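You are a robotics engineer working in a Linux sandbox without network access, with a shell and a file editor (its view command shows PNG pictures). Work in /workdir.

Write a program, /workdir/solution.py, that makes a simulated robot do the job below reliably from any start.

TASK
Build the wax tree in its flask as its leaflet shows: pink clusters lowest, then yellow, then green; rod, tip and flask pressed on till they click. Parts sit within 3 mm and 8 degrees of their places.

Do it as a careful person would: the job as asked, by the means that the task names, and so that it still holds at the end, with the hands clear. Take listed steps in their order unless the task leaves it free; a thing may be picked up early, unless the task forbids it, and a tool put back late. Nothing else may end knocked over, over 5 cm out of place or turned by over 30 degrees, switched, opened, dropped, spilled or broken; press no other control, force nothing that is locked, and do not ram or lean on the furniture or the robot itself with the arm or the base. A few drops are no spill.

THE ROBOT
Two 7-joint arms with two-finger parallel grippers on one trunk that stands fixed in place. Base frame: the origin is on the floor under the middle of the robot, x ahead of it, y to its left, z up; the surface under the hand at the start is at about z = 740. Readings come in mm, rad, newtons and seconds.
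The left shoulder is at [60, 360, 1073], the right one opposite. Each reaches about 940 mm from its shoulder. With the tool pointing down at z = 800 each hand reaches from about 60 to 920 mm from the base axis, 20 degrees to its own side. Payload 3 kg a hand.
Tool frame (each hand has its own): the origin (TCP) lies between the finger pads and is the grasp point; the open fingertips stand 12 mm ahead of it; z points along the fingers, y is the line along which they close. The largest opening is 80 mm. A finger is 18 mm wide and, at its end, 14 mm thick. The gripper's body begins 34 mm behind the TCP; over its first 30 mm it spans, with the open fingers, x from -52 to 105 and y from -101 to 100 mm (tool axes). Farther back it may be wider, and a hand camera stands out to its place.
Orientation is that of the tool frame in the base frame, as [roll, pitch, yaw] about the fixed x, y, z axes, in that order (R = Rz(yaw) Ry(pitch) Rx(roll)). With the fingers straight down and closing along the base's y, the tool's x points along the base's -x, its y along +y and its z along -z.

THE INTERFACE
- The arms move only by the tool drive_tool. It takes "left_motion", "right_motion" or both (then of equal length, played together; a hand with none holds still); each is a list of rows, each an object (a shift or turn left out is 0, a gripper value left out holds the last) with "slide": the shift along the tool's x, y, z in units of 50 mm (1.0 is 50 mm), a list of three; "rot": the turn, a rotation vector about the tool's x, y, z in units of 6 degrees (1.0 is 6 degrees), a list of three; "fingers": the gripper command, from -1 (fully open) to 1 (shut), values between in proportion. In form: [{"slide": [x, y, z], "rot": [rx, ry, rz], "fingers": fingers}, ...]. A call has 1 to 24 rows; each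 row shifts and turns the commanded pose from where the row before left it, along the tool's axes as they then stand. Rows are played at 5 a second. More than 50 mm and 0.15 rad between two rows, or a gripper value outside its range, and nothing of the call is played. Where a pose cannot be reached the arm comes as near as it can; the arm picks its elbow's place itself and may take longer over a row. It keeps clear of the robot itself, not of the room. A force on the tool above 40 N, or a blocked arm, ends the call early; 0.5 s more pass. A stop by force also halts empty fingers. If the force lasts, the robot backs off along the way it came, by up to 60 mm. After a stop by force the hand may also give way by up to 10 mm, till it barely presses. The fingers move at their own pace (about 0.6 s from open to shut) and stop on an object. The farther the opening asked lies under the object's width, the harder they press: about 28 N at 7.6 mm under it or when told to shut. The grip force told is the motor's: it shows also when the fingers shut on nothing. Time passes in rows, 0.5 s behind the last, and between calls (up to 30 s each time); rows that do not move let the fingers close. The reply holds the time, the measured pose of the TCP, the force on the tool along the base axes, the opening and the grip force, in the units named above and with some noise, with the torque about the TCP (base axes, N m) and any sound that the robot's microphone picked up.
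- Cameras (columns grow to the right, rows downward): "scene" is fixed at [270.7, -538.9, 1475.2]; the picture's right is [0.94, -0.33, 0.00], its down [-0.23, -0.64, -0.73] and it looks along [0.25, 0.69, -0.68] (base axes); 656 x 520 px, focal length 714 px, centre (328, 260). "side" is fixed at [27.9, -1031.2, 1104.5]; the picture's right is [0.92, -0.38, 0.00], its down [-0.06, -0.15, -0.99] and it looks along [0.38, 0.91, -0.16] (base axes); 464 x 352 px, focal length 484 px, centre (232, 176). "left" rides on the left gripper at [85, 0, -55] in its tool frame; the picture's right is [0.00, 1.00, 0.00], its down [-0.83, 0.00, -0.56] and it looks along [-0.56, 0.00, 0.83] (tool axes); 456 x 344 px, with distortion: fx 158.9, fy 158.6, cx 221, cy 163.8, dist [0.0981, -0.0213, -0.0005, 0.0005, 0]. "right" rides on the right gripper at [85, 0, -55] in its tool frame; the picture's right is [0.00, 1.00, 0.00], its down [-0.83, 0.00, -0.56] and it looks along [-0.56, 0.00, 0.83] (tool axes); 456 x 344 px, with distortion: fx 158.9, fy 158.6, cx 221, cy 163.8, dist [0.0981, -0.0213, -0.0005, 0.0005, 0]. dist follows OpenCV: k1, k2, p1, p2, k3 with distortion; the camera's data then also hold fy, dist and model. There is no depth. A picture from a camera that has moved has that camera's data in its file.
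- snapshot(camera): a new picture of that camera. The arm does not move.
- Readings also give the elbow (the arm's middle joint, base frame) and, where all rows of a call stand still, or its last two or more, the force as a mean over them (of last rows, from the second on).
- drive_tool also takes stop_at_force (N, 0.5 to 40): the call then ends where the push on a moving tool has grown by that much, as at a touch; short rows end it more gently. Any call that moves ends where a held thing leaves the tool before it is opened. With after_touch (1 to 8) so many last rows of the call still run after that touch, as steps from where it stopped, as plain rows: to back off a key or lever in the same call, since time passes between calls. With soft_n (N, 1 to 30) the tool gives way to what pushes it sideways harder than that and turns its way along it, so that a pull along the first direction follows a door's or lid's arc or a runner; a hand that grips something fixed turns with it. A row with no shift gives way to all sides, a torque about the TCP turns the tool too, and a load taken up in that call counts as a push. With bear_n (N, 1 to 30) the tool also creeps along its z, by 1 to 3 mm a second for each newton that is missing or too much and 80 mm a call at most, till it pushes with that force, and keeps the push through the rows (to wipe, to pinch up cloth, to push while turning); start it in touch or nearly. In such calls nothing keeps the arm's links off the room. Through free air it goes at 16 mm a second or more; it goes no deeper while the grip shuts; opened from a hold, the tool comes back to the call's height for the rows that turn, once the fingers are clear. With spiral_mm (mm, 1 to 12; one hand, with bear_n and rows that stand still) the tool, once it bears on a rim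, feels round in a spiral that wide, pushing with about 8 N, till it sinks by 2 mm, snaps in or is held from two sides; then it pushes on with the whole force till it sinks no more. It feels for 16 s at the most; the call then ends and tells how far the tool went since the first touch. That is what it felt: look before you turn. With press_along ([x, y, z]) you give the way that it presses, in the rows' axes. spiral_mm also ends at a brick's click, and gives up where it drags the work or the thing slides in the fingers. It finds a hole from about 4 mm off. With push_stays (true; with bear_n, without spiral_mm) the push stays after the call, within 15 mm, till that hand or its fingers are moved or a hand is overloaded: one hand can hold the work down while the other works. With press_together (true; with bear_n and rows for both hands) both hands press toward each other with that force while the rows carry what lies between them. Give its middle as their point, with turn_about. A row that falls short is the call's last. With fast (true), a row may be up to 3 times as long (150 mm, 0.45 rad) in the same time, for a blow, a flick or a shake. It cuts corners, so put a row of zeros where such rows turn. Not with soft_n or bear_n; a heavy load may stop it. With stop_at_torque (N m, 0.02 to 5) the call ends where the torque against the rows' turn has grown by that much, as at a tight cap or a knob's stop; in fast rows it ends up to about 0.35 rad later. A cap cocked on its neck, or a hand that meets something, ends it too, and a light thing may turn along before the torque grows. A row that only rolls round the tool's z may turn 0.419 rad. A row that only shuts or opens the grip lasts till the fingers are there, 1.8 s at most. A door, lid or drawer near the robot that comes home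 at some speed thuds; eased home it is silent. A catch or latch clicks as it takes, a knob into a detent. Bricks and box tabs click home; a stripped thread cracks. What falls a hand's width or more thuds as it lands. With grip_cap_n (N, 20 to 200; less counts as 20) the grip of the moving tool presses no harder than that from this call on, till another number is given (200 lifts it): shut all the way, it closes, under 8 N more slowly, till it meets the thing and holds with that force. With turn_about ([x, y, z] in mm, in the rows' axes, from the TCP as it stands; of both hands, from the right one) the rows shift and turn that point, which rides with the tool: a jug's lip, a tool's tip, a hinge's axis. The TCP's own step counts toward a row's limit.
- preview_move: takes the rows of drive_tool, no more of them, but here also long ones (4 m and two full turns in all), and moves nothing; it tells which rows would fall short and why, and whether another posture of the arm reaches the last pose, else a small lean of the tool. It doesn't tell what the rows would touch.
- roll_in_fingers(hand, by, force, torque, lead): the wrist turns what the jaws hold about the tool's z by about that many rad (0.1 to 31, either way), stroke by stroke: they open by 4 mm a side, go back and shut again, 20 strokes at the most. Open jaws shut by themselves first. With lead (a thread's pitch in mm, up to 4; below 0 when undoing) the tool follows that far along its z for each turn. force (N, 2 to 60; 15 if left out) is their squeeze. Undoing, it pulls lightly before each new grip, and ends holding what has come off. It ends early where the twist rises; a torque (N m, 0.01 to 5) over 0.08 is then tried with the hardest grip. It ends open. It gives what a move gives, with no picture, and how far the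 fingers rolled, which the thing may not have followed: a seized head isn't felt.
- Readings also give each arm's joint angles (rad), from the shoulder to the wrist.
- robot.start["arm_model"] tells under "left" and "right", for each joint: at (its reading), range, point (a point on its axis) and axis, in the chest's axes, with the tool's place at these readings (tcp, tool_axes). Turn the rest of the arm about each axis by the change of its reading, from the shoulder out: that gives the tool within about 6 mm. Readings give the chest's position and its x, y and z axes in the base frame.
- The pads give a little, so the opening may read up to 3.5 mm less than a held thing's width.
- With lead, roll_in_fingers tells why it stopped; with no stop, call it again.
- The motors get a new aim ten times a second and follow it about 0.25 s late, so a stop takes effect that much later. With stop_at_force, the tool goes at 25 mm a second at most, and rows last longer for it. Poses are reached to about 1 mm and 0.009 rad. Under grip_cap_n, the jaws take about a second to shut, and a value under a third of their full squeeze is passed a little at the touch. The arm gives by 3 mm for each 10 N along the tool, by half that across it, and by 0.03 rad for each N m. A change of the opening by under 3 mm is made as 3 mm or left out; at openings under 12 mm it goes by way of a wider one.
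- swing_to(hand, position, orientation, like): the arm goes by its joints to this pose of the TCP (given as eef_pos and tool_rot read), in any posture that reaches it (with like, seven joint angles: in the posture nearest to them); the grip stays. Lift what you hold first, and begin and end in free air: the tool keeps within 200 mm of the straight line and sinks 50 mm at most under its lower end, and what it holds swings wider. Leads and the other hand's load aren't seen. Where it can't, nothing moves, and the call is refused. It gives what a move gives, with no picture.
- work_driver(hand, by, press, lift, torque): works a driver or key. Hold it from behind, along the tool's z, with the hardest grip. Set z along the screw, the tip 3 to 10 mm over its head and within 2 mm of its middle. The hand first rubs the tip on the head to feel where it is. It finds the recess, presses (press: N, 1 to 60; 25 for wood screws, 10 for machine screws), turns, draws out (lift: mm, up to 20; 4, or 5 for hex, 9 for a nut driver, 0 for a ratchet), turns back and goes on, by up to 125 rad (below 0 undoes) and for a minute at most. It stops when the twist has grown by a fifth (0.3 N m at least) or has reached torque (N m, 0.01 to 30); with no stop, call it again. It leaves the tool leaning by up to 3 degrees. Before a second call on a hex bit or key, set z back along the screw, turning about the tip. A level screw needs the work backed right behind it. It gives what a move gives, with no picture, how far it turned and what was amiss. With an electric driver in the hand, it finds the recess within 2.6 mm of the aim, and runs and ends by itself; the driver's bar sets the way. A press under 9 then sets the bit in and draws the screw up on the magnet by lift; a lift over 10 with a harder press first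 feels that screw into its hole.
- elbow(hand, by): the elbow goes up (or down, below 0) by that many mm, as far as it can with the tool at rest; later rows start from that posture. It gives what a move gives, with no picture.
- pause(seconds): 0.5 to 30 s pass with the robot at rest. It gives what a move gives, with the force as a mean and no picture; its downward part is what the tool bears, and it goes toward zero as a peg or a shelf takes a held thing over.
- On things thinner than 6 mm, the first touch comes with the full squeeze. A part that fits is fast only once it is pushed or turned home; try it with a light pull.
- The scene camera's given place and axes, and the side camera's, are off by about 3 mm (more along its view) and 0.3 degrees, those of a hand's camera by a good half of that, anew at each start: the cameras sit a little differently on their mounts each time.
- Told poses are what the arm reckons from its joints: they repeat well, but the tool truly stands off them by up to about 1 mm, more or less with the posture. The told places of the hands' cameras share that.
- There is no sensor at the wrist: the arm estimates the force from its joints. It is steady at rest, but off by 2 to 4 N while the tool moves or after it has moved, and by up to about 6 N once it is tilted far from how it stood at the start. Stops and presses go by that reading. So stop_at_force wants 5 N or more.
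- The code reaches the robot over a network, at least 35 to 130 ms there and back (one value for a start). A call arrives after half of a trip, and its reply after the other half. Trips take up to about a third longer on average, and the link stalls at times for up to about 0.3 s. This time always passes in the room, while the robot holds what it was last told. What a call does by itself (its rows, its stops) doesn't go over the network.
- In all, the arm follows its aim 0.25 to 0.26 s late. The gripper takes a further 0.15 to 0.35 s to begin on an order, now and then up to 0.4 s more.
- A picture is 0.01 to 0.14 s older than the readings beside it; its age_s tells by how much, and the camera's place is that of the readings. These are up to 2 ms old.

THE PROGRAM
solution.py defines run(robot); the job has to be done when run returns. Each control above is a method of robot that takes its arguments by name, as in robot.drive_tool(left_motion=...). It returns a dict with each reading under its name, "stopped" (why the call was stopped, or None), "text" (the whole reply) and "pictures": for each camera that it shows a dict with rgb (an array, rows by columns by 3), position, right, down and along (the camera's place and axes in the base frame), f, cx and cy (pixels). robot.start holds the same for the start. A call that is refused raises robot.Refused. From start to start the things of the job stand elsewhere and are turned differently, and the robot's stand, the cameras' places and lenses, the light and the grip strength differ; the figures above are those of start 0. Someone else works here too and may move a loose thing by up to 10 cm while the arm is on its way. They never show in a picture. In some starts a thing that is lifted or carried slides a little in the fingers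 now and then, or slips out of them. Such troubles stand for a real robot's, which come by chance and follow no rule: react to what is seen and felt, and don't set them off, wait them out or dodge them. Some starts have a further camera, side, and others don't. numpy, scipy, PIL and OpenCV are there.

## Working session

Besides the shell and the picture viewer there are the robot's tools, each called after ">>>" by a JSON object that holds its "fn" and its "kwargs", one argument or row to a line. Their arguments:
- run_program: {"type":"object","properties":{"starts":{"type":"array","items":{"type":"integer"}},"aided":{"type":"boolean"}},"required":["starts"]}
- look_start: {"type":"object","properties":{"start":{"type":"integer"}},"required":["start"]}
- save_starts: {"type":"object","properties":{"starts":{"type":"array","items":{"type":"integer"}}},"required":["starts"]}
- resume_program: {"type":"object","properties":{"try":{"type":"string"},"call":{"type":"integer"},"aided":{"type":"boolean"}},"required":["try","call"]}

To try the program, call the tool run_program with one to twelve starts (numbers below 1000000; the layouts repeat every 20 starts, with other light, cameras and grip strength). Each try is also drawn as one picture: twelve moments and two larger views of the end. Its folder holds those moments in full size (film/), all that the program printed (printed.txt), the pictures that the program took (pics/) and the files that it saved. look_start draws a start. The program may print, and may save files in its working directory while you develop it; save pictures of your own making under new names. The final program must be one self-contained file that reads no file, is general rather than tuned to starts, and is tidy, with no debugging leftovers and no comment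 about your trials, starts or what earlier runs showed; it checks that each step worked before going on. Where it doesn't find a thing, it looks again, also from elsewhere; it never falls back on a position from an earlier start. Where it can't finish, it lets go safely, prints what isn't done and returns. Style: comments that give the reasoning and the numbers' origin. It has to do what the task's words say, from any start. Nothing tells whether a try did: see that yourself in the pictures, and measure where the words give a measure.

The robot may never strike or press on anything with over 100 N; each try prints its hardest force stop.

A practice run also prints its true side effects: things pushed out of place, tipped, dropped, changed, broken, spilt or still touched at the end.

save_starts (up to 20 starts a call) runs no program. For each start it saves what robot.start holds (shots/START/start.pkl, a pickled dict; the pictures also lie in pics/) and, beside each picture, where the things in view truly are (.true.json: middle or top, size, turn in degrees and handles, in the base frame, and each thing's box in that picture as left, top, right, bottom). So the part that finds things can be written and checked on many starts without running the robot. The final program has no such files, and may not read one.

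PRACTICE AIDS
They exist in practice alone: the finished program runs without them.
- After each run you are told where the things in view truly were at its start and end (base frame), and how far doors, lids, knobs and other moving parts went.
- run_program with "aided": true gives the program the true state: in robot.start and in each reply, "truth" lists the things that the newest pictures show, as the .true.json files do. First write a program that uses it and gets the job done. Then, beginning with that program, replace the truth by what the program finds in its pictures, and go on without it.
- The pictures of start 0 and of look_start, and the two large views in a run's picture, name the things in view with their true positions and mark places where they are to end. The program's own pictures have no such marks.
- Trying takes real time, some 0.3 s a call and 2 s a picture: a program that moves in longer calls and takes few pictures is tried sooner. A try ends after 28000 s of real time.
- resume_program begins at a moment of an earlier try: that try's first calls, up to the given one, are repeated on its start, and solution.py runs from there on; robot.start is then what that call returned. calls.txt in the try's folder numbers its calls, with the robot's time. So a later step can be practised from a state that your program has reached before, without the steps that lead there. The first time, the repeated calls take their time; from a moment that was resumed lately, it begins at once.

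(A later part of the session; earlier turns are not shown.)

>>> {"fn": "run_program", "kwargs": {
  "starts": [72,77,76,27,29,20,41,43],
  "aided": true
}}

```text
start 72: the program ran to its end; ended at 1101 s after 717 calls; force stops 0; side effects: none; picture: runs/044_start72/film.png
truly, at the start (base frame, mm): sprue base middle [624.0, 96.0, 748.0], turned -173.0 degrees; bead cluster middle [472.0, 226.0, 746.0], turned 40.0 degrees; bead cluster middle [511.0, 121.0, 746.0], turned 0.0 degrees; disc cluster middle [533.0, 24.0, 746.0], turned 90.0 degrees; disc cluster middle [507.0, 304.0, 746.0], turned -93.0 degrees; earring cluster middle [558.0, 250.0, 746.0], turned -106.0 degrees; earring cluster middle [623.0, 260.0, 746.0], turned -60.0 degrees; earring cluster middle [423.0, 309.0, 746.0], turned -91.0 degrees; earring cluster middle [427.0, 113.0, 746.0], turned -32.0 degrees; flask sleeve middle [441.0, -78.0, 757.0], turned -95.0 degrees; sprue rod middle [655.0, 20.0, 805.0], turned -90.0 degrees; wax tip middle [552.0, -72.0, 747.0], turned 170.0 degrees; casting flask middle [722.0, -69.0, 770.0], turned -126.0 degrees; hatch panel middle [640.0, -263.0, 786.0], turned 180.0 degrees; barrel panel middle [640.0, -305.0, 786.0], turned 0.0 degrees; barrel panel middle [640.0, -343.0, 786.0], turned 0.0 degrees
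truly, at the end (base frame, mm): sprue base middle [572.0, 171.0, 748.0], turned 123.0 degrees; bead cluster middle [572.0, 172.0, 766.0], turned 45.0 degrees; bead cluster middle [572.0, 171.0, 776.0], turned -47.0 degrees; disc cluster middle [572.0, 171.0, 798.0], turned 135.0 degrees; disc cluster middle [572.0, 171.0, 787.0], turned 45.0 degrees; earring cluster middle [572.0, 171.0, 843.0], turned 134.0 degrees; earring cluster middle [572.0, 171.0, 821.0], turned 134.0 degrees; earring cluster middle [572.0, 171.0, 810.0], turned 44.0 degrees; earring cluster middle [572.0, 171.0, 832.0], turned 44.0 degrees; flask sleeve middle [572.0, 171.0, 877.0], turned -98.0 degrees; sprue rod middle [572.0, 171.0, 802.0], turned -89.0 degrees; wax tip middle [572.0, 171.0, 857.0], turned 176.0 degrees; casting flask middle [572.0, 171.0, 809.0], turned 179.0 degrees; wax tree leaflet middle [834.0, 230.0, 873.0], turned -92.0 degrees; bearing bush middle [408.0, -425.0, 748.0], turned -90.0 degrees; contact ring middle [465.0, -454.0, 746.0], turned -90.0 degrees
Step 1 (base): stopped in row 4 (left hand): the held thing left the tool; the commanded pose is now the measured one.
spiral at 662 [572.0, 170.8, 856.3]  it sank and bears again, or is held from
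The tree stands in its flask.
yaws [0, -2, 0, 0, -1, -1, -1, -1] tilts [0, 0, 0, 0, 0, 0, 0, 0]
rod z746 t0 d0 tip z849 t0 d0 flask z746 t0 d0 sleeve z860 t0 d0
[717 1101s] cpu 23

start 77: the program ran to its end; ended at 1130 s after 728 calls; force stops 0; side effects: none; picture: runs/044_start77/film.png
truly, at the start (base frame, mm): sprue base middle [347.0, 125.0, 748.0], turned 34.0 degrees; bead cluster middle [452.0, 26.0, 746.0], turned -53.0 degrees; bead cluster middle [372.0, 336.0, 746.0], turned 47.0 degrees; disc cluster middle [435.0, 162.0, 746.0], turned 70.0 degrees; disc cluster middle [638.0, 329.0, 746.0], turned -124.0 degrees; earring cluster middle [368.0, -69.0, 746.0], turned -114.0 degrees; earring cluster middle [549.0, 113.0, 746.0], turned 108.0 degrees; earring cluster middle [627.0, 81.0, 746.0], turned -15.0 degrees; earring cluster middle [527.0, 295.0, 746.0], turned 170.0 degrees; flask sleeve middle [454.0, -142.0, 757.0], turned 9.0 degrees; sprue rod middle [555.0, 20.0, 805.0], turned -90.0 degrees; wax tip middle [308.0, 241.0, 747.0], turned 17.0 degrees; casting flask middle [601.0, -122.0, 770.0], turned 168.0 degrees; hatch panel middle [540.0, -263.0, 786.0], turned 180.0 degrees; barrel panel middle [540.0, -305.0, 786.0], turned 0.0 degrees; barrel panel middle [540.0, -343.0, 786.0], turned 0.0 degrees
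truly, at the end (base frame, mm): sprue base middle [348.0, 122.0, 748.0], turned 33.0 degrees; bead cluster middle [348.0, 122.0, 766.0], turned 0.0 degrees; bead cluster middle [348.0, 122.0, 776.0], turned -90.0 degrees; disc cluster middle [348.0, 122.0, 787.0], turned -180.0 degrees; disc cluster middle [348.0, 123.0, 798.0], turned -88.0 degrees; earring cluster middle [348.0, 123.0, 821.0], turned 93.0 degrees; earring cluster middle [348.0, 123.0, 832.0], turned -177.0 degrees; earring cluster middle [348.0, 122.0, 843.0], turned 92.0 degrees; earring cluster middle [348.0, 123.0, 810.0], turned 3.0 degrees; flask sleeve middle [348.0, 122.0, 877.0], turned 68.0 degrees; sprue rod middle [348.0, 122.0, 802.0], turned -92.0 degrees; wax tip middle [348.0, 122.0, 857.0], turned 16.0 degrees; casting flask middle [348.0, 122.0, 809.0], turned 151.0 degrees; bearing bush middle [308.0, -425.0, 748.0], turned -90.0 degrees; contact ring middle [365.0, -454.0, 746.0], turned -90.0 degrees; shaft spacer middle [375.0, -398.0, 751.0], turned -90.0 degrees
Step 5 (yellow): the yellow is not where it should be.
spiral at 673 [350.3, 125.2, 856.9] 
The tree stands in its flask.
yaws [0, 0, 0, 2, 3, 3, 3, 2] tilts [0, 0, 0, 0, 0, 0, 0, 0]
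rod z746 t0 d0 tip z849 t0 d0 flask z746 t0 d0 sleeve z860 t0 d0
[728 1130s] cpu 24

start 76: the program ran to its end; ended at 1112 s after 715 calls; force stops 1, the hardest at 43 N; side effects: none; picture: runs/044_start76/film.png
truly, at the start (base frame, mm): sprue base middle [390.0, 143.0, 748.0], turned -13.0 degrees; bead cluster middle [754.0, 185.0, 746.0], turned 39.0 degrees; bead cluster middle [693.0, 352.0, 746.0], turned -30.0 degrees; disc cluster middle [526.0, 318.0, 746.0], turned 42.0 degrees; disc cluster middle [577.0, 111.0, 746.0], turned 162.0 degrees; earring cluster middle [490.0, 164.0, 746.0], turned -90.0 degrees; earring cluster middle [581.0, 222.0, 746.0], turned -73.0 degrees; earring cluster middle [500.0, 15.0, 746.0], turned -160.0 degrees; earring cluster middle [591.0, 39.0, 746.0], turned -9.0 degrees; flask sleeve middle [590.0, -47.0, 757.0], turned 167.0 degrees; sprue rod middle [655.0, 20.0, 805.0], turned -90.0 degrees; wax tip middle [655.0, -69.0, 747.0], turned 95.0 degrees; casting flask middle [740.0, -135.0, 770.0], turned 65.0 degrees; end plate middle [508.0, -280.0, 753.0], turned -90.0 degrees; hatch panel middle [640.0, -263.0, 786.0], turned 180.0 degrees; barrel panel middle [640.0, -305.0, 786.0], turned 0.0 degrees
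truly, at the end (base frame, mm): sprue base middle [391.0, 144.0, 748.0], turned -11.0 degrees; bead cluster middle [391.0, 143.0, 776.0], turned 90.0 degrees; bead cluster middle [391.0, 143.0, 766.0], turned 0.0 degrees; disc cluster middle [391.0, 144.0, 787.0], turned 0.0 degrees; disc cluster middle [391.0, 144.0, 798.0], turned -90.0 degrees; earring cluster middle [391.0, 144.0, 821.0], turned 89.0 degrees; earring cluster middle [391.0, 144.0, 810.0], turned 1.0 degrees; earring cluster middle [391.0, 144.0, 832.0], turned -179.0 degrees; earring cluster middle [391.0, 144.0, 843.0], turned -89.0 degrees; flask sleeve middle [391.0, 144.0, 877.0], turned 166.0 degrees; sprue rod middle [391.0, 144.0, 802.0], turned -89.0 degrees; wax tip middle [391.0, 144.0, 857.0], turned 96.0 degrees; casting flask middle [391.0, 144.0, 809.0], turned -132.0 degrees; bearing bush middle [408.0, -425.0, 748.0], turned -90.0 degrees; contact ring middle [465.0, -454.0, 746.0], turned -90.0 degrees; shaft spacer middle [475.0, -398.0, 751.0], turned -90.0 degrees
spiral at 661 [391.7, 142.6, 856.9] 
The tree stands in its flask.
yaws [0, 0, 0, 0, 1, -1, 1, 1] tilts [0, 0, 0, 0, 0, 0, 0, 0]
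rod z746 t0 d0 tip z849 t0 d0 flask z746 t180 d0 sleeve z860 t0 d0
[715 1112s] cpu 17

start 27: the program ran to its end; ended at 1099 s after 708 calls; force stops 0; side effects: none; picture: runs/044_start27/film.png
truly, at the start (base frame, mm): sprue base middle [435.0, 115.0, 748.0], turned -3.0 degrees; bead cluster middle [583.0, -112.0, 746.0], turned 25.0 degrees; bead cluster middle [445.0, 214.0, 746.0], turned -102.0 degrees; disc cluster middle [699.0, 73.0, 746.0], turned -14.0 degrees; disc cluster middle [445.0, -133.0, 746.0], turned 164.0 degrees; earring cluster middle [487.0, 313.0, 746.0], turned -110.0 degrees; earring cluster middle [604.0, 186.0, 746.0], turned -62.0 degrees; earring cluster middle [696.0, 194.0, 746.0], turned -171.0 degrees; earring cluster middle [506.0, 199.0, 746.0], turned -96.0 degrees; flask sleeve middle [403.0, 4.0, 757.0], turned 17.0 degrees; sprue rod middle [655.0, 20.0, 805.0], turned -90.0 degrees; wax tip middle [631.0, 68.0, 747.0], turned -11.0 degrees; casting flask middle [536.0, 68.0, 770.0], turned 81.0 degrees; hatch panel middle [640.0, -263.0, 786.0], turned 180.0 degrees; end plate middle [508.0, -280.0, 753.0], turned -90.0 degrees; barrel panel middle [640.0, -305.0, 786.0], turned 0.0 degrees
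truly, at the end (base frame, mm): sprue base middle [631.0, 331.0, 748.0], turned -3.0 degrees; bead cluster middle [632.0, 332.0, 776.0], turned -94.0 degrees; bead cluster middle [632.0, 332.0, 766.0], turned 175.0 degrees; disc cluster middle [631.0, 331.0, 798.0], turned 86.0 degrees; disc cluster middle [632.0, 331.0, 787.0], turned 177.0 degrees; earring cluster middle [632.0, 331.0, 810.0], turned 176.0 degrees; earring cluster middle [632.0, 331.0, 832.0], turned 176.0 degrees; earring cluster middle [631.0, 331.0, 843.0], turned 86.0 degrees; flask sleeve middle [631.0, 331.0, 877.0], turned 16.0 degrees; sprue rod middle [631.0, 331.0, 802.0], turned -90.0 degrees; wax tip middle [631.0, 331.0, 857.0], turned -11.0 degrees; casting flask middle [631.0, 331.0, 809.0], turned 87.0 degrees; wax tree leaflet middle [887.0, 185.0, 873.0], turned -97.0 degrees; bearing bush middle [408.0, -425.0, 748.0], turned -90.0 degrees; contact ring middle [465.0, -454.0, 746.0], turned -90.0 degrees; shaft spacer middle [475.0, -398.0, 751.0], turned -90.0 degrees
The tree stands in its flask.
yaws [0, 1, 2, 1, 1, 2, 1, 1] tilts [0, 0, 0, 0, 0, 0, 0, 0]
rod z746 t0 d0 tip z849 t0 d0 flask z746 t180 d0 sleeve z860 t0 d0
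[708 1099s] cpu 16

start 29: the program ran to its end; ended at 1403 s after 900 calls; force stops 0; side effects: none; picture: runs/044_start29/film.png
truly, at the start (base frame, mm): sprue base middle [481.0, 395.0, 748.0], turned -138.0 degrees; bead cluster middle [637.0, 85.0, 746.0], turned -88.0 degrees; bead cluster middle [640.0, 232.0, 746.0], turned -92.0 degrees; disc cluster middle [324.0, 89.0, 746.0], turned -75.0 degrees; disc cluster middle [317.0, -31.0, 746.0], turned -43.0 degrees; earring cluster middle [618.0, 304.0, 746.0], turned -165.0 degrees; earring cluster middle [433.0, 225.0, 746.0], turned 42.0 degrees; earring cluster middle [455.0, -23.0, 746.0], turned -27.0 degrees; earring cluster middle [394.0, 100.0, 746.0], turned -47.0 degrees; flask sleeve middle [548.0, 153.0, 757.0], turned -24.0 degrees; sprue rod middle [555.0, 20.0, 805.0], turned -90.0 degrees; wax tip middle [656.0, 13.0, 747.0], turned -133.0 degrees; casting flask middle [623.0, -91.0, 770.0], turned 52.0 degrees; hatch panel middle [540.0, -263.0, 786.0], turned 180.0 degrees; wax tree leaflet middle [800.0, 147.0, 873.0], turned -89.0 degrees; barrel panel middle [540.0, -305.0, 786.0], turned 0.0 degrees
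truly, at the end (base frame, mm): sprue base middle [490.0, 329.0, 748.0], turned -138.0 degrees; bead cluster middle [490.0, 329.0, 776.0], turned 0.0 degrees; bead cluster middle [490.0, 329.0, 766.0], turned -90.0 degrees; disc cluster middle [490.0, 329.0, 798.0], turned 1.0 degrees; disc cluster middle [490.0, 330.0, 787.0], turned 90.0 degrees; earring cluster middle [490.0, 329.0, 843.0], turned 180.0 degrees; earring cluster middle [490.0, 329.0, 832.0], turned 89.0 degrees; earring cluster middle [490.0, 329.0, 821.0], turned -1.0 degrees; earring cluster middle [490.0, 329.0, 810.0], turned 89.0 degrees; flask sleeve middle [490.0, 329.0, 877.0], turned -25.0 degrees; sprue rod middle [490.0, 329.0, 802.0], turned 52.0 degrees; wax tip middle [490.0, 329.0, 857.0], turned 152.0 degrees; casting flask middle [490.0, 329.0, 809.0], turned 32.0 degrees; wax tree leaflet middle [800.0, 147.0, 873.0], turned -89.0 degrees; bearing bush middle [308.0, -425.0, 748.0], turned -90.0 degrees; contact ring middle [365.0, -454.0, 746.0], turned -90.0 degrees
Step 2 (rod): stopped (left hand): the held thing left the tool; the commanded pose is now the measured one.
slid green 2 at 468
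Step 12 (flask): stopped in row 4 (left hand): the held thing left the tool; the commanded pose is now the measured one.
Step 12 (flask): stopped in row 4 (left hand): the held thing left the tool; the commanded pose is now the measured one.
The tree stands in its flask.
yaws [0, 0, 0, 1, -1, -1, -1, 0] tilts [0, 0, 0, 0, 0, 0, 0, 0]
rod z746 t0 d0 tip z849 t0 d0 flask z746 t180 d0 sleeve z860 t0 d0
[900 1403s] cpu 30

start 20: the program ran to its end; ended at 1144 s after 734 calls; force stops 0; side effects: none; picture: runs/044_start20/film.png
truly, at the start (base frame, mm): sprue base middle [491.0, 105.0, 748.0], turned 65.0 degrees; bead cluster middle [367.0, 120.0, 746.0], turned 156.0 degrees; bead cluster middle [442.0, 384.0, 746.0], turned 33.0 degrees; disc cluster middle [552.0, 324.0, 746.0], turned -86.0 degrees; disc cluster middle [410.0, 202.0, 746.0], turned -12.0 degrees; earring cluster middle [400.0, 50.0, 746.0], turned 108.0 degrees; earring cluster middle [329.0, 208.0, 746.0], turned -122.0 degrees; earring cluster middle [656.0, 357.0, 746.0], turned 104.0 degrees; earring cluster middle [301.0, 51.0, 746.0], turned 142.0 degrees; flask sleeve middle [638.0, 203.0, 757.0], turned -121.0 degrees; sprue rod middle [555.0, 20.0, 805.0], turned -90.0 degrees; wax tip middle [594.0, 118.0, 747.0], turned -49.0 degrees; casting flask middle [534.0, -126.0, 770.0], turned 91.0 degrees; hatch panel middle [540.0, -263.0, 786.0], turned 180.0 degrees; barrel panel middle [540.0, -305.0, 786.0], turned 0.0 degrees; barrel panel middle [540.0, -343.0, 786.0], turned 0.0 degrees
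truly, at the end (base frame, mm): sprue base middle [349.0, -70.0, 748.0], turned 66.0 degrees; bead cluster middle [349.0, -70.0, 776.0], turned -60.0 degrees; bead cluster middle [349.0, -71.0, 766.0], turned 30.0 degrees; disc cluster middle [349.0, -70.0, 798.0], turned -60.0 degrees; disc cluster middle [349.0, -70.0, 787.0], turned -150.0 degrees; earring cluster middle [349.0, -71.0, 821.0], turned -63.0 degrees; earring cluster middle [349.0, -71.0, 843.0], turned 116.0 degrees; earring cluster middle [349.0, -71.0, 832.0], turned 27.0 degrees; earring cluster middle [349.0, -71.0, 810.0], turned -153.0 degrees; flask sleeve middle [349.0, -71.0, 877.0], turned -122.0 degrees; sprue rod middle [349.0, -70.0, 802.0], turned -90.0 degrees; wax tip middle [349.0, -70.0, 857.0], turned -49.0 degrees; casting flask middle [349.0, -70.0, 809.0], turned 90.0 degrees; end plate middle [408.0, -280.0, 753.0], turned -90.0 degrees; hatch panel middle [540.0, -263.0, 786.0], turned 180.0 degrees; barrel panel middle [540.0, -305.0, 786.0], turned 0.0 degrees
Step 5 (yellow): the yellow is not where it should be.
The tree stands in its flask.
yaws [0, 0, 0, 0, -3, -3, -3, -4] tilts [0, 0, 0, 0, 0, 0, 0, 0]
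rod z746 t0 d0 tip z849 t0 d0 flask z746 t0 d0 sleeve z860 t0 d1
[734 1144s] cpu 19

start 41: the program ran to its end; ended at 1023 s after 711 calls; force stops 0; side effects: none; picture: runs/044_start41/film.png
truly, at the start (base frame, mm): sprue base middle [734.0, 231.0, 748.0], turned 81.0 degrees; bead cluster middle [745.0, 124.0, 746.0], turned -64.0 degrees; bead cluster middle [649.0, 152.0, 746.0], turned 2.0 degrees; disc cluster middle [592.0, 388.0, 746.0], turned 114.0 degrees; disc cluster middle [851.0, 326.0, 746.0], turned -56.0 degrees; earring cluster middle [566.0, 129.0, 746.0], turned 56.0 degrees; earring cluster middle [559.0, 239.0, 746.0], turned 94.0 degrees; earring cluster middle [622.0, 307.0, 746.0], turned 101.0 degrees; earring cluster middle [583.0, 7.0, 746.0], turned 119.0 degrees; flask sleeve middle [626.0, -125.0, 757.0], turned 75.0 degrees; sprue rod middle [755.0, 20.0, 805.0], turned -90.0 degrees; wax tip middle [630.0, 94.0, 747.0], turned 17.0 degrees; casting flask middle [795.0, -117.0, 770.0], turned -92.0 degrees; end plate middle [608.0, -280.0, 753.0], turned -90.0 degrees; hatch panel middle [740.0, -263.0, 786.0], turned 180.0 degrees; barrel panel middle [740.0, -305.0, 786.0], turned 0.0 degrees
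truly, at the end (base frame, mm): sprue base middle [671.0, 230.0, 748.0], turned 96.0 degrees; bead cluster middle [671.0, 230.0, 776.0], turned 91.0 degrees; bead cluster middle [671.0, 230.0, 766.0], turned 0.0 degrees; disc cluster middle [671.0, 230.0, 798.0], turned -89.0 degrees; disc cluster middle [671.0, 230.0, 787.0], turned 1.0 degrees; earring cluster middle [671.0, 230.0, 821.0], turned -88.0 degrees; earring cluster middle [671.0, 231.0, 810.0], turned -178.0 degrees; earring cluster middle [671.0, 230.0, 843.0], turned 92.0 degrees; earring cluster middle [671.0, 230.0, 832.0], turned -179.0 degrees; flask sleeve middle [670.0, 230.0, 877.0], turned 44.0 degrees; sprue rod middle [671.0, 230.0, 802.0], turned -90.0 degrees; wax tip middle [671.0, 230.0, 857.0], turned 16.0 degrees; casting flask middle [671.0, 230.0, 809.0], turned 24.0 degrees; wax tree leaflet middle [1012.0, 148.0, 873.0], turned -90.0 degrees; bearing bush middle [508.0, -425.0, 748.0], turned -90.0 degrees
Step 12 (flask): stopped in row 4 (left hand): the held thing left the tool; the commanded pose is now the measured one.
The tree stands in its flask.
yaws [0, 1, 1, 1, 2, 2, 1, 2] tilts [0, 0, 0, 0, 0, 0, 0, 0]
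rod z746 t0 d0 tip z849 t0 d0 flask z746 t180 d0 sleeve z860 t0 d1
[711 1023s] cpu 19

start 43: the program ran to its end; ended at 1237 s after 810 calls; force stops 0; side effects: none; picture: runs/044_start43/film.png
truly, at the start (base frame, mm): sprue base middle [386.0, 56.0, 748.0], turned 145.0 degrees; bead cluster middle [423.0, 467.0, 746.0], turned -52.0 degrees; bead cluster middle [369.0, 273.0, 746.0], turned 162.0 degrees; disc cluster middle [445.0, 153.0, 746.0], turned 41.0 degrees; disc cluster middle [605.0, 54.0, 746.0], turned -107.0 degrees; earring cluster middle [593.0, 365.0, 746.0], turned 178.0 degrees; earring cluster middle [539.0, 210.0, 746.0], turned 20.0 degrees; earring cluster middle [601.0, 442.0, 746.0], turned -137.0 degrees; earring cluster middle [660.0, 300.0, 746.0], turned 134.0 degrees; flask sleeve middle [497.0, 23.0, 757.0], turned -8.0 degrees; sprue rod middle [605.0, 120.0, 805.0], turned -90.0 degrees; wax tip middle [546.0, 136.0, 747.0], turned -83.0 degrees; casting flask middle [659.0, -57.0, 770.0], turned 26.0 degrees; hatch panel middle [590.0, -163.0, 786.0], turned 180.0 degrees; barrel panel middle [590.0, -205.0, 786.0], turned 0.0 degrees; barrel panel middle [590.0, -243.0, 786.0], turned 0.0 degrees
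truly, at the end (base frame, mm): sprue base middle [468.0, 351.0, 748.0], turned 145.0 degrees; bead cluster middle [468.0, 352.0, 766.0], turned -28.0 degrees; bead cluster middle [468.0, 352.0, 776.0], turned -118.0 degrees; disc cluster middle [468.0, 352.0, 787.0], turned -28.0 degrees; disc cluster middle [468.0, 352.0, 798.0], turned -118.0 degrees; earring cluster middle [468.0, 352.0, 843.0], turned 60.0 degrees; earring cluster middle [468.0, 352.0, 821.0], turned 60.0 degrees; earring cluster middle [468.0, 352.0, 810.0], turned -28.0 degrees; earring cluster middle [468.0, 351.0, 832.0], turned 151.0 degrees; flask sleeve middle [469.0, 351.0, 877.0], turned -10.0 degrees; sprue rod middle [468.0, 351.0, 802.0], turned -82.0 degrees; wax tip middle [468.0, 351.0, 857.0], turned -8.0 degrees; casting flask middle [468.0, 351.0, 809.0], turned 46.0 degrees; wax tree leaflet middle [831.0, 273.0, 873.0], turned -95.0 degrees; bearing bush middle [358.0, -325.0, 748.0], turned -90.0 degrees; contact ring middle [415.0, -354.0, 746.0], turned -90.0 degrees
Step 2 (rod): stopped in row 6 (left hand): the held thing left the tool; the commanded pose is now the measured one.
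Step 9 (green): the green is not where it should be.
spiral at 758 [468.3, 351.8, 856.4]  it sank and bears again, or is held from
The tree stands in its flask.
yaws [0, 0, 0, 0, 0, -2, -1, -2] tilts [0, 0, 0, 0, 0, 0, 0, 0]
rod z746 t0 d0 tip z849 t0 d0 flask z746 t180 d0 sleeve z860 t0 d1
[810 1237s] cpu 27
```

```bash
cd /workdir && grep -n -B6 -A6 " 43" runs/044_start76/log.txt | grep -v "meas" | cut -c1-190 | head -40; echo; grep -n "force" runs/044_start76/calls.txt | head; echo ---; sed -n 1,40p runs/044_start29/log.txt | cut -c1-170
```

```text
58-[241 363s]   INHAND yellow [ 0.2 -0.6  0.3] tilt 0 44.5 1.8
60-[241 363s] RELEASE yellow built tcp [390.  143.6 862.3] grip 44.5 1.8
62-[261 392s] TURNS True [0. 0. 0. 9.] err [ 0. -1.  0. -1.] match 0.87 far 0.77 without 0.47 shift [-0.5  0. ]
63-[261 392s] TWIST 3 -9.0
65-[293 443s] TURNS True [0. 2. 0. 0.] err [0. 1. 0. 0.] match 0.88 far 0.79 without 0.52 shift [-0.5 -0.5]
66-[293 443s] PICK left green [580.7 222.6 745.5] cost 0 w 46.8 z [0.0, 0.0, -1.0]
69-[306 464s]   holds 46.5 1.4
70-[311 472s]   INHAND green [-0.1 -0.4 -0.6] tilt 0 46.5 1.1
--
133-[573 879s] STOP drive_tool row 10 (left hand): changed by as much as was asked [390.3, 144.7, 869.2] [-0.9, -0.7, 4.6] 
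134-[575 883s] heard: snap
135-[575 883s] PUSH True calls 2 [391.  144.2 864.3]
136-[575 883s] RELEASE tip built tcp [391.  144.2 864.3] grip 16.0 35.9
138-[596 912s] TURNS True [ 0.  2. -3.  3.  1. -0. -0.  2.] err [ 1.  1. -3.  3.  0. -0. -1.  1.] match 0.65 far 0.59 without 0.12 shift [ 0.5 -1. ]
139:[596 912s] PICK left flask [ 741.9 -135.5  770. ] cost 43 w 60.0 z [0.19, -0.39, -0.9]
142-[608 932s]   holds 59.8 36.3
143-[613 940s]   INHAND flask [ 0.5 -0.8  0.3] tilt 90 59.8 36.1
144-[615 949s] STOP drive_tool row 9 (left hand): changed by as much as was asked [651.4, 211.5, 777.0] [-0.9, -2.4, 0.0] 
145-[615 949s] RELEASE flask loose tcp [651.4 211.5 777. ] grip 59.8 36.2
--
156-[657 1009s]   INHAND flask [-0.7 -0.2 -0.5] tilt 180 59.5 36.5
158-[659 1018s] STOP drive_tool row 9 (left hand): changed by as much as was asked [391.1, 144.9, 863.8] [-1.5, -0.7, 0.9] 
159-[660 1018s]   INHAND flask [-0.4 -0.2 -0.5] tilt 180 59.5 36.2
161-spiral at 661 [391.7, 142.6, 856.9] 
162:[666 1045s] STOP drive_tool row 7 (left hand): passed its limit at 43 N (the readings are from after the stop) [391.6, 142.8, 855.3] [-1.4, -1.4, -1.4] 
163-[666 1045s] heard: snap
164-[666 1045s] PUSH True calls 5 [391.6 142.8 855.3]
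165-[666 1045s] RELEASE flask built tcp [391.6 142.8 855.3] grip 59.5 35.7
167-[680 1061s] PICK left sleeve [590.7 -47.9 757. ] cost 0 w 5.0 z [0.0, 0.0, -1.0]

---
[29 38s] SURVEY 13 missing [] left 530.0 ceil 881.0 893.0
[29 38s] PICK left base [480.3 395.6 748.5] cost 0 w 73.0 z [0.0, 0.0, -1.0]
[33 47s]   meas base loose xy ov 0.98 d [ 0.9 -1.1  0. ] rot [0. 0. 0.] err 0.2 -0.5 0.0 yaw 0.0 tilt 0
[38 58s]   meas base loose xyz ov 0.98 d [ 0.   0.6 -0.1] rot [0. 0. 0.] err 0.2 0.2 -0.1 yaw 0.0 tilt 0
[41 63s]   holds 68.4 10.9
[46 68s]   INHAND base [ 1.3 -0.4  0.2] tilt 0 68.4 11.4
[48 78s] STOP drive_tool row 9 (left hand): changed by as much as was asked [490.8, 330.1, 756.9] [-1.6, 0.4, 1.1] 
[48 78s] RELEASE base loose tcp [490.8 330.1 756.9] grip 68.4 11.4
[62 99s]   meas base built xyz ov 0.99 d [-0.3 -0.2 -0.3] rot [0. 0. 0.] err 0.3 0.9 -0.3 yaw 0.0 tilt 0
[62 99s] PICK left rod [555.6  20.2 810.5] cost 0 w 10.0 z [0.0, 0.0, -1.0]
[66 105s]   meas rod loose xy ov 0.95 d [-0.2  1.5  0. ] rot [0. 0. 0.] err 0.5 1.7 0.0 yaw 0.0 tilt 0
[71 112s]   meas rod loose xyz ov 0.96 d [ 0.1 -1.2 -0.9] rot [0. 0. 0.] err 0.6 0.4 -0.9 yaw 0.0 tilt 0
[74 118s]   holds 9.7 31.3
[77 122s] STOP swing_to ft hand): the held thing left the tool [554.6, 173.2, 994.9] [-2.7, 5.9, 2.1] 
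[77 122s] heard: thud
Step 2 (rod): stopped (left hand): the held thing left the tool; the commanded pose is now the measured one.
[77 122s] RELEASE rod loose tcp [554.6 173.2 994.9] grip 0.0 22.5
[107 159s] SURVEY 13 missing [] left 530.0 ceil 893.0 899.0
[119 185s]   meas base built xyz ov 0.99 d [ 0.1  0.  -0.6] rot [0. 0. 0.] err 0.4 0.9 -0.6 yaw 0.0 tilt 0
[119 185s] PICK left rod [470.8 237.1 747. ] cost 18 w 10.0 z [-0.03, -0.02, -1.0]
[123 188s]   meas rod loose xyw ov 0.97 d [ 0.2 -1.   0. ] rot [0.  0.  0.4] err -0.2 0.3 14.9 yaw 0.0 tilt 92
[128 200s]   meas rod loose xywz ov 0.95 d [-0.4  0.7 -0. ] rot [-0.  -0.  -0.5] err -0.3 0.7 14.9 yaw 0.0 tilt 92
[132 205s]   holds 8.6 30.9
[139 217s]   INHAND rod [ 1.  -0.9  0.7] tilt 0 8.6 30.8
[139 217s]   meas rod loose xy ov 0.98 d [-0.8  0.7  0. ] rot [0. 0. 0.] err -0.1 -0.2 -1.5 yaw 0.0 tilt 0
[141 226s] STOP drive_tool row 10 (left hand): changed by as much as was asked [488.0, 321.5, 837.0] [-1.1, 1.2, 0.9] 
[143 230s] heard: snap
[143 230s] PUSH True calls 2 [487.8 320.9 828.4]
[143 230s] RELEASE rod built tcp [487.8 320.9 828.4] grip 8.6 30.8
[160 258s]   meas rod loose xyz ov 0.97 d [-0.  -0.2  0. ] rot [0. 0. 0.] err 0.3 0.7 0.0 yaw 0.0 tilt 0
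[160 258s] PICK left pink [639.7 233.2 745.7] cost 0 w 46.2 z [0.0, 0.0, -1.0]
[164 262s]   meas pink loose xyw ov 0.92 d [0.2 0.4 0. ] rot [ 0.   0.  -0.2] err -0.0 1.6 0.0 yaw -0.4 tilt 0
[169 275s]   meas pink loose xywz ov 0.94 d [ 0.  -0.4 -0.1] rot [0.  0.  0.2] err -0.0 1.2 -0.1 yaw -0.2 tilt 0
[176 283s]   holds 45.7 2.1
[181 289s]   INHAND pink [ 0.6 -0.8  0.7] tilt 0 45.7 2.0
[181 289s]   meas pink loose xy ov 0.91 d [-0.1  0.   0. ] rot [0. 0. 0.] err 0.5 0.8 1.0 yaw 0.3 tilt 0
[181 289s]   meas base built xy ov 0.98 d [0.4 0.5 0. ] rot [0. 0. 0.] err 0.7 1.2 0.0 yaw 0.0 tilt 0
[187 297s]   INHAND pink [ 0.1 -0.6  1. ] tilt 0 45.7 2.2
[187 297s]   meas pink loose xy ov 0.87 d [-0.6 -0.4  0. ] rot [0. 0. 0.] err -0.6 0.2 0.3 yaw -0.1 tilt 0
[188 300s] RELEASE pink built tcp [490.  329.8 827.9] grip 45.7 1.8
```

```bash
cd /workdir && for f in runs/0[34]*/log.txt; do grep -h -A3 "STOP.*held thing" $f | grep "STOP\|RELEASE" | cut -c1-130 | paste - - | sed "s|^|$(echo $f | cut -c6-18) |" | sed 's/the held thing left the tool//; s/(left hand)//' | cut -c1-170; done; echo; grep -c "^slid" runs/0[34]*/log.txt | grep -v ":0" | tr '\n' ' '; grep -h "^slid" runs/0[4]*/log.txt | tr '\n' ';'; ls runs/0[34]*/log.txt | wc -l
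```

```text
036_start6/lo [110 163s] STOP swing_to stopped : ; the commanded pose is now the measured one [701.1, 214	[110 163s] RELEASE rod loose tcp [701.1 214.  988.9] grip 0.0 27
037_start0/lo [725 1108s] STOP drive_tool stopped in row 1 : ; the commanded pose is now the measured one	[725 1108s] RELEASE sleeve loose tcp [371.3 -79.6 941. ] grip 0.
037_start6/lo [500 755s] STOP drive_tool stopped in row 1 : ; the commanded pose is now the measured one 	[508 772s] RELEASE green loose tcp [590.5 149.2 761. ] grip 16.1
040_start58/l [638 1003s] STOP drive_tool row 4 :  [390.2, 135.4, 801.1] [1.8, 1.3, 3.1]	[638 1003s] RELEASE flask loose tcp [390.2 135.4 801.1] grip 50.1 1.5
040_start58/l [877 1336s] STOP swing_to ft hand):  [410.3, 170.5, 1013.5] [0.0, -0.9, -0.6]	[877 1336s] RELEASE flask loose tcp [ 410.3  170.5 1013.5] grip 10.3 0.2
044_start29/l [77 122s] STOP swing_to ft hand):  [554.6, 173.2, 994.9] [-2.7, 5.9, 2.1] 	[77 122s] RELEASE rod loose tcp [554.6 173.2 994.9] grip 0.0 22.5
044_start29/l [683 1091s] STOP drive_tool row 4 :  [355.5, -93.4, 814.2] [-0.8, 3.1, 26.5] 	[683 1091s] RELEASE flask loose tcp [355.5 -93.4 814.2] grip 0.0 24.5
044_start29/l [747 1179s] STOP drive_tool row 4 :  [418.1, -53.8, 856.4] [-1.4, 0.8, -0.4] 	[747 1179s] RELEASE flask loose tcp [418.1 -53.8 856.4] grip 26.6 0.1
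044_start41/l [563 811s] STOP drive_tool row 4 :  [569.8, 53.9, 844.7] [-1.3, -2.1, 0.1] 	[563 811s] RELEASE flask loose tcp [569.8  53.9 844.7] grip 10.1 0.0
044_start43/l [81 129s] STOP drive_tool row 6 :  [469.4, 351.2, 885.7] [0.0, -0.5, 0.9] 	[81 129s] RELEASE rod loose tcp [469.4 351.2 885.7] grip 0.0 24.7
044_start72/l [45 66s] STOP drive_tool row 4 :  [624.0, 96.9, 889.9] [-0.4, -0.7, -0.1] 	[45 66s] RELEASE base loose tcp [624.   96.9 889.9] grip 65.0 0.0

runs/042_start68/log.txt:1 runs/042_start76/log.txt:1 runs/044_start29/log.txt:1 slid rod 22 at 78;slid rod 16 at 58;slid green 2 at 468;39
```

```bash
cd /workdir && grep -A14 "STOP.*held thing" runs/037_start0/log.txt | cut -c1-170; echo; grep -B8 -A22 "683 1091s. STOP" runs/044_start29/log.txt | cut -c1-170; sed -n '679,686p' runs/044_start29/calls.txt | cut -c1-250
```

```text
[725 1108s] STOP drive_tool stopped in row 1 (left hand): the held thing left the tool; the commanded pose is now the measured one [371.3, -79.6, 941.0] [1.1, 1.6, 1.3]
[725 1108s] heard: thud
sleeve: stopped in row 1 (left hand): the held thing left the tool; the commanded pose is now the measured one
[725 1108s] RELEASE sleeve loose tcp [371.3 -79.6 941. ] grip 0.0 20.6
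[755 1146s] SURVEY 13 missing [] left 530.0 ceil 882.0 893.0
[755 1146s] PICK left sleeve [363.5 -32.7 757. ] cost 0 w 5.0 z [0.0, 0.0, -1.0]
[758 1151s]   meas sleeve loose xy ov 0.91 d [0.2 0.  0. ] rot [0. 0. 0.] err 1.7 -1.7 0.0 yaw 0.0 tilt 0
[763 1162s]   meas sleeve loose xyz ov 0.94 d [-0.6  1.2  1. ] rot [0. 0. 0.] err 1.1 -0.5 1.0 yaw 0.0 tilt 0
[766 1166s]   holds 5.0 28.2
[771 1172s]   INHAND sleeve [-0.3 -0.1  6.3] tilt 0 4.6 28.3
[771 1172s]   meas sleeve held xy ov 0.93 d [-4.  -4.3  0. ] rot [0. 0. 0.] err -4.3 -4.2 6.3 yaw 0.0 tilt 0
sleeve: the sleeve has slid in the fingers
[774 1174s]   INHAND sleeve [0.2 0.2 6.3] tilt 0 4.6 28.0
[776 1183s] STOP drive_tool stopped in row 6 (left hand): the force on the tool changed by as much as was asked; the commanded pose now li [369.6, -80.5, 780.2] [1.2, 0.5
[776 1183s] RELEASE sleeve loose tcp [369.6 -80.5 780.2] grip 4.6 27.7

[658 1045s]   holds 59.4 31.1
[663 1052s]   INHAND flask [1.4 0.2 1.5] tilt 90 59.4 31.4
[665 1062s] STOP drive_tool row 9 (left hand): changed by as much as was asked [392.0, -69.3, 776.5] [-0.6, 1.9, -2.3] 
[665 1062s] RELEASE flask loose tcp [392.  -69.3 776.5] grip 59.4 31.4
[668 1066s] PICK left flask [390.4 -70.3 770. ] cost 9 w 60.0 z [0.61, 0.35, -0.71]
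[673 1074s]   meas flask loose xyw ov 0.99 d [-1.5 -0.6  0. ] rot [ 0.   0.  -0.1] err -0.1 0.2 0.0 yaw 0.0 tilt 90
[678 1082s]   meas flask loose xyw ov 0.99 d [0.1 0.2 0. ] rot [-0.  -0.   0.1] err 0.0 0.3 0.0 yaw 0.0 tilt 90
[682 1089s]   holds 59.8 31.1
[683 1091s] STOP drive_tool row 4 (left hand): the held thing left the tool [355.5, -93.4, 814.2] [-0.8, 3.1, 26.5] 
Step 12 (flask): stopped in row 4 (left hand): the held thing left the tool; the commanded pose is now the measured one.
[683 1091s] RELEASE flask loose tcp [355.5 -93.4 814.2] grip 0.0 24.5
[714 1127s] SURVEY 13 missing [] left 530.0 ceil 893.0 893.0
[725 1145s]   meas tip built xyz ov 0.92 d [0.1 0.  0.2] rot [0. 0. 0.] err 0.7 0.8 0.2 yaw 0.0 tilt 0
[731 1154s] TURNS True [ 0.  0.  0.  1. -0. -1. -1.  0.] err [ 0.  0.  0. -1.  1.  0. -0.  0.] match 0.72 far 0.67 without 0.32 shift [0. 0.]
[731 1154s] PICK left flask [391.1 -71.6 770. ] cost 9 w 60.0 z [0.61, 0.35, -0.71]
[735 1159s]   meas flask loose xyw ov 0.99 d [-1.1  1.6  0. ] rot [ 0.   0.  -0.5] err -0.2 -0.5 0.0 yaw 0.0 tilt 90
[740 1167s]   meas flask loose xyw ov 0.99 d [-0.1  0.2  0. ] rot [-0. -0.  0.] err -0.3 -0.3 0.0 yaw 0.0 tilt 90
[743 1173s]   holds 59.8 31.1
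[747 1179s] STOP drive_tool row 4 (left hand): the held thing left the tool [418.1, -53.8, 856.4] [-1.4, 0.8, -0.4] 
[747 1179s] heard: thud
Step 12 (flask): stopped in row 4 (left hand): the held thing left the tool; the commanded pose is now the measured one.
[747 1179s] RELEASE flask loose tcp [418.1 -53.8 856.4] grip 26.6 0.1
[778 1218s] SURVEY 13 missing [] left 530.0 ceil 893.0 893.0
[789 1236s]   meas tip built xyz ov 0.92 d [-0.  -0.   0.2] rot [0. 0. 0.] err 0.7 0.7 0.2 yaw 0.0 tilt 0
[795 1245s] TURNS True [ 0.  0.  0. -0. -0. -1. -1.  0.] err [ 0.  0.  0. -2.  1.  0. -0.  0.] match 0.72 far 0.67 without 0.31 shift [0. 0.]
[795 1245s] PICK left flask [391.  -68.8 770. ] cost 9 w 60.0 z [0.62, 0.35, -0.71]
[799 1250s]   meas flask loose xyw ov 0.99 d [-0.9  2.2  0. ] rot [ 0.   0.  -0.4] err -0.0 -0.2 0.0 yaw 0.0 tilt 90
[804 1258s]   meas flask loose xyw ov 0.99 d [ 0.2 -0.   0. ] rot [-0.  -0.   0.1] err 0.2 -0.3 0.0 yaw 0.0 tilt 90
[809 1266s]   holds 59.8 30.6
[816 1276s] STOP drive_tool row 3 (left hand): changed by as much as was asked [472.4, -21.0, 855.3] [-0.2, 1.5, -3.6] 
[816 1276s] RELEASE flask loose tcp [472.4 -21.  855.3] grip 59.8 31.0
679 1083.2 s drive_tool
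680 1084.2 s drive_tool
681 1087.0 s drive_tool
682 1088.7 s drive_tool
683 1090.9 s drive_tool
684 1092.8 s drive_tool
685 1094.2 s drive_tool
686 1095.4 s drive_tool
```

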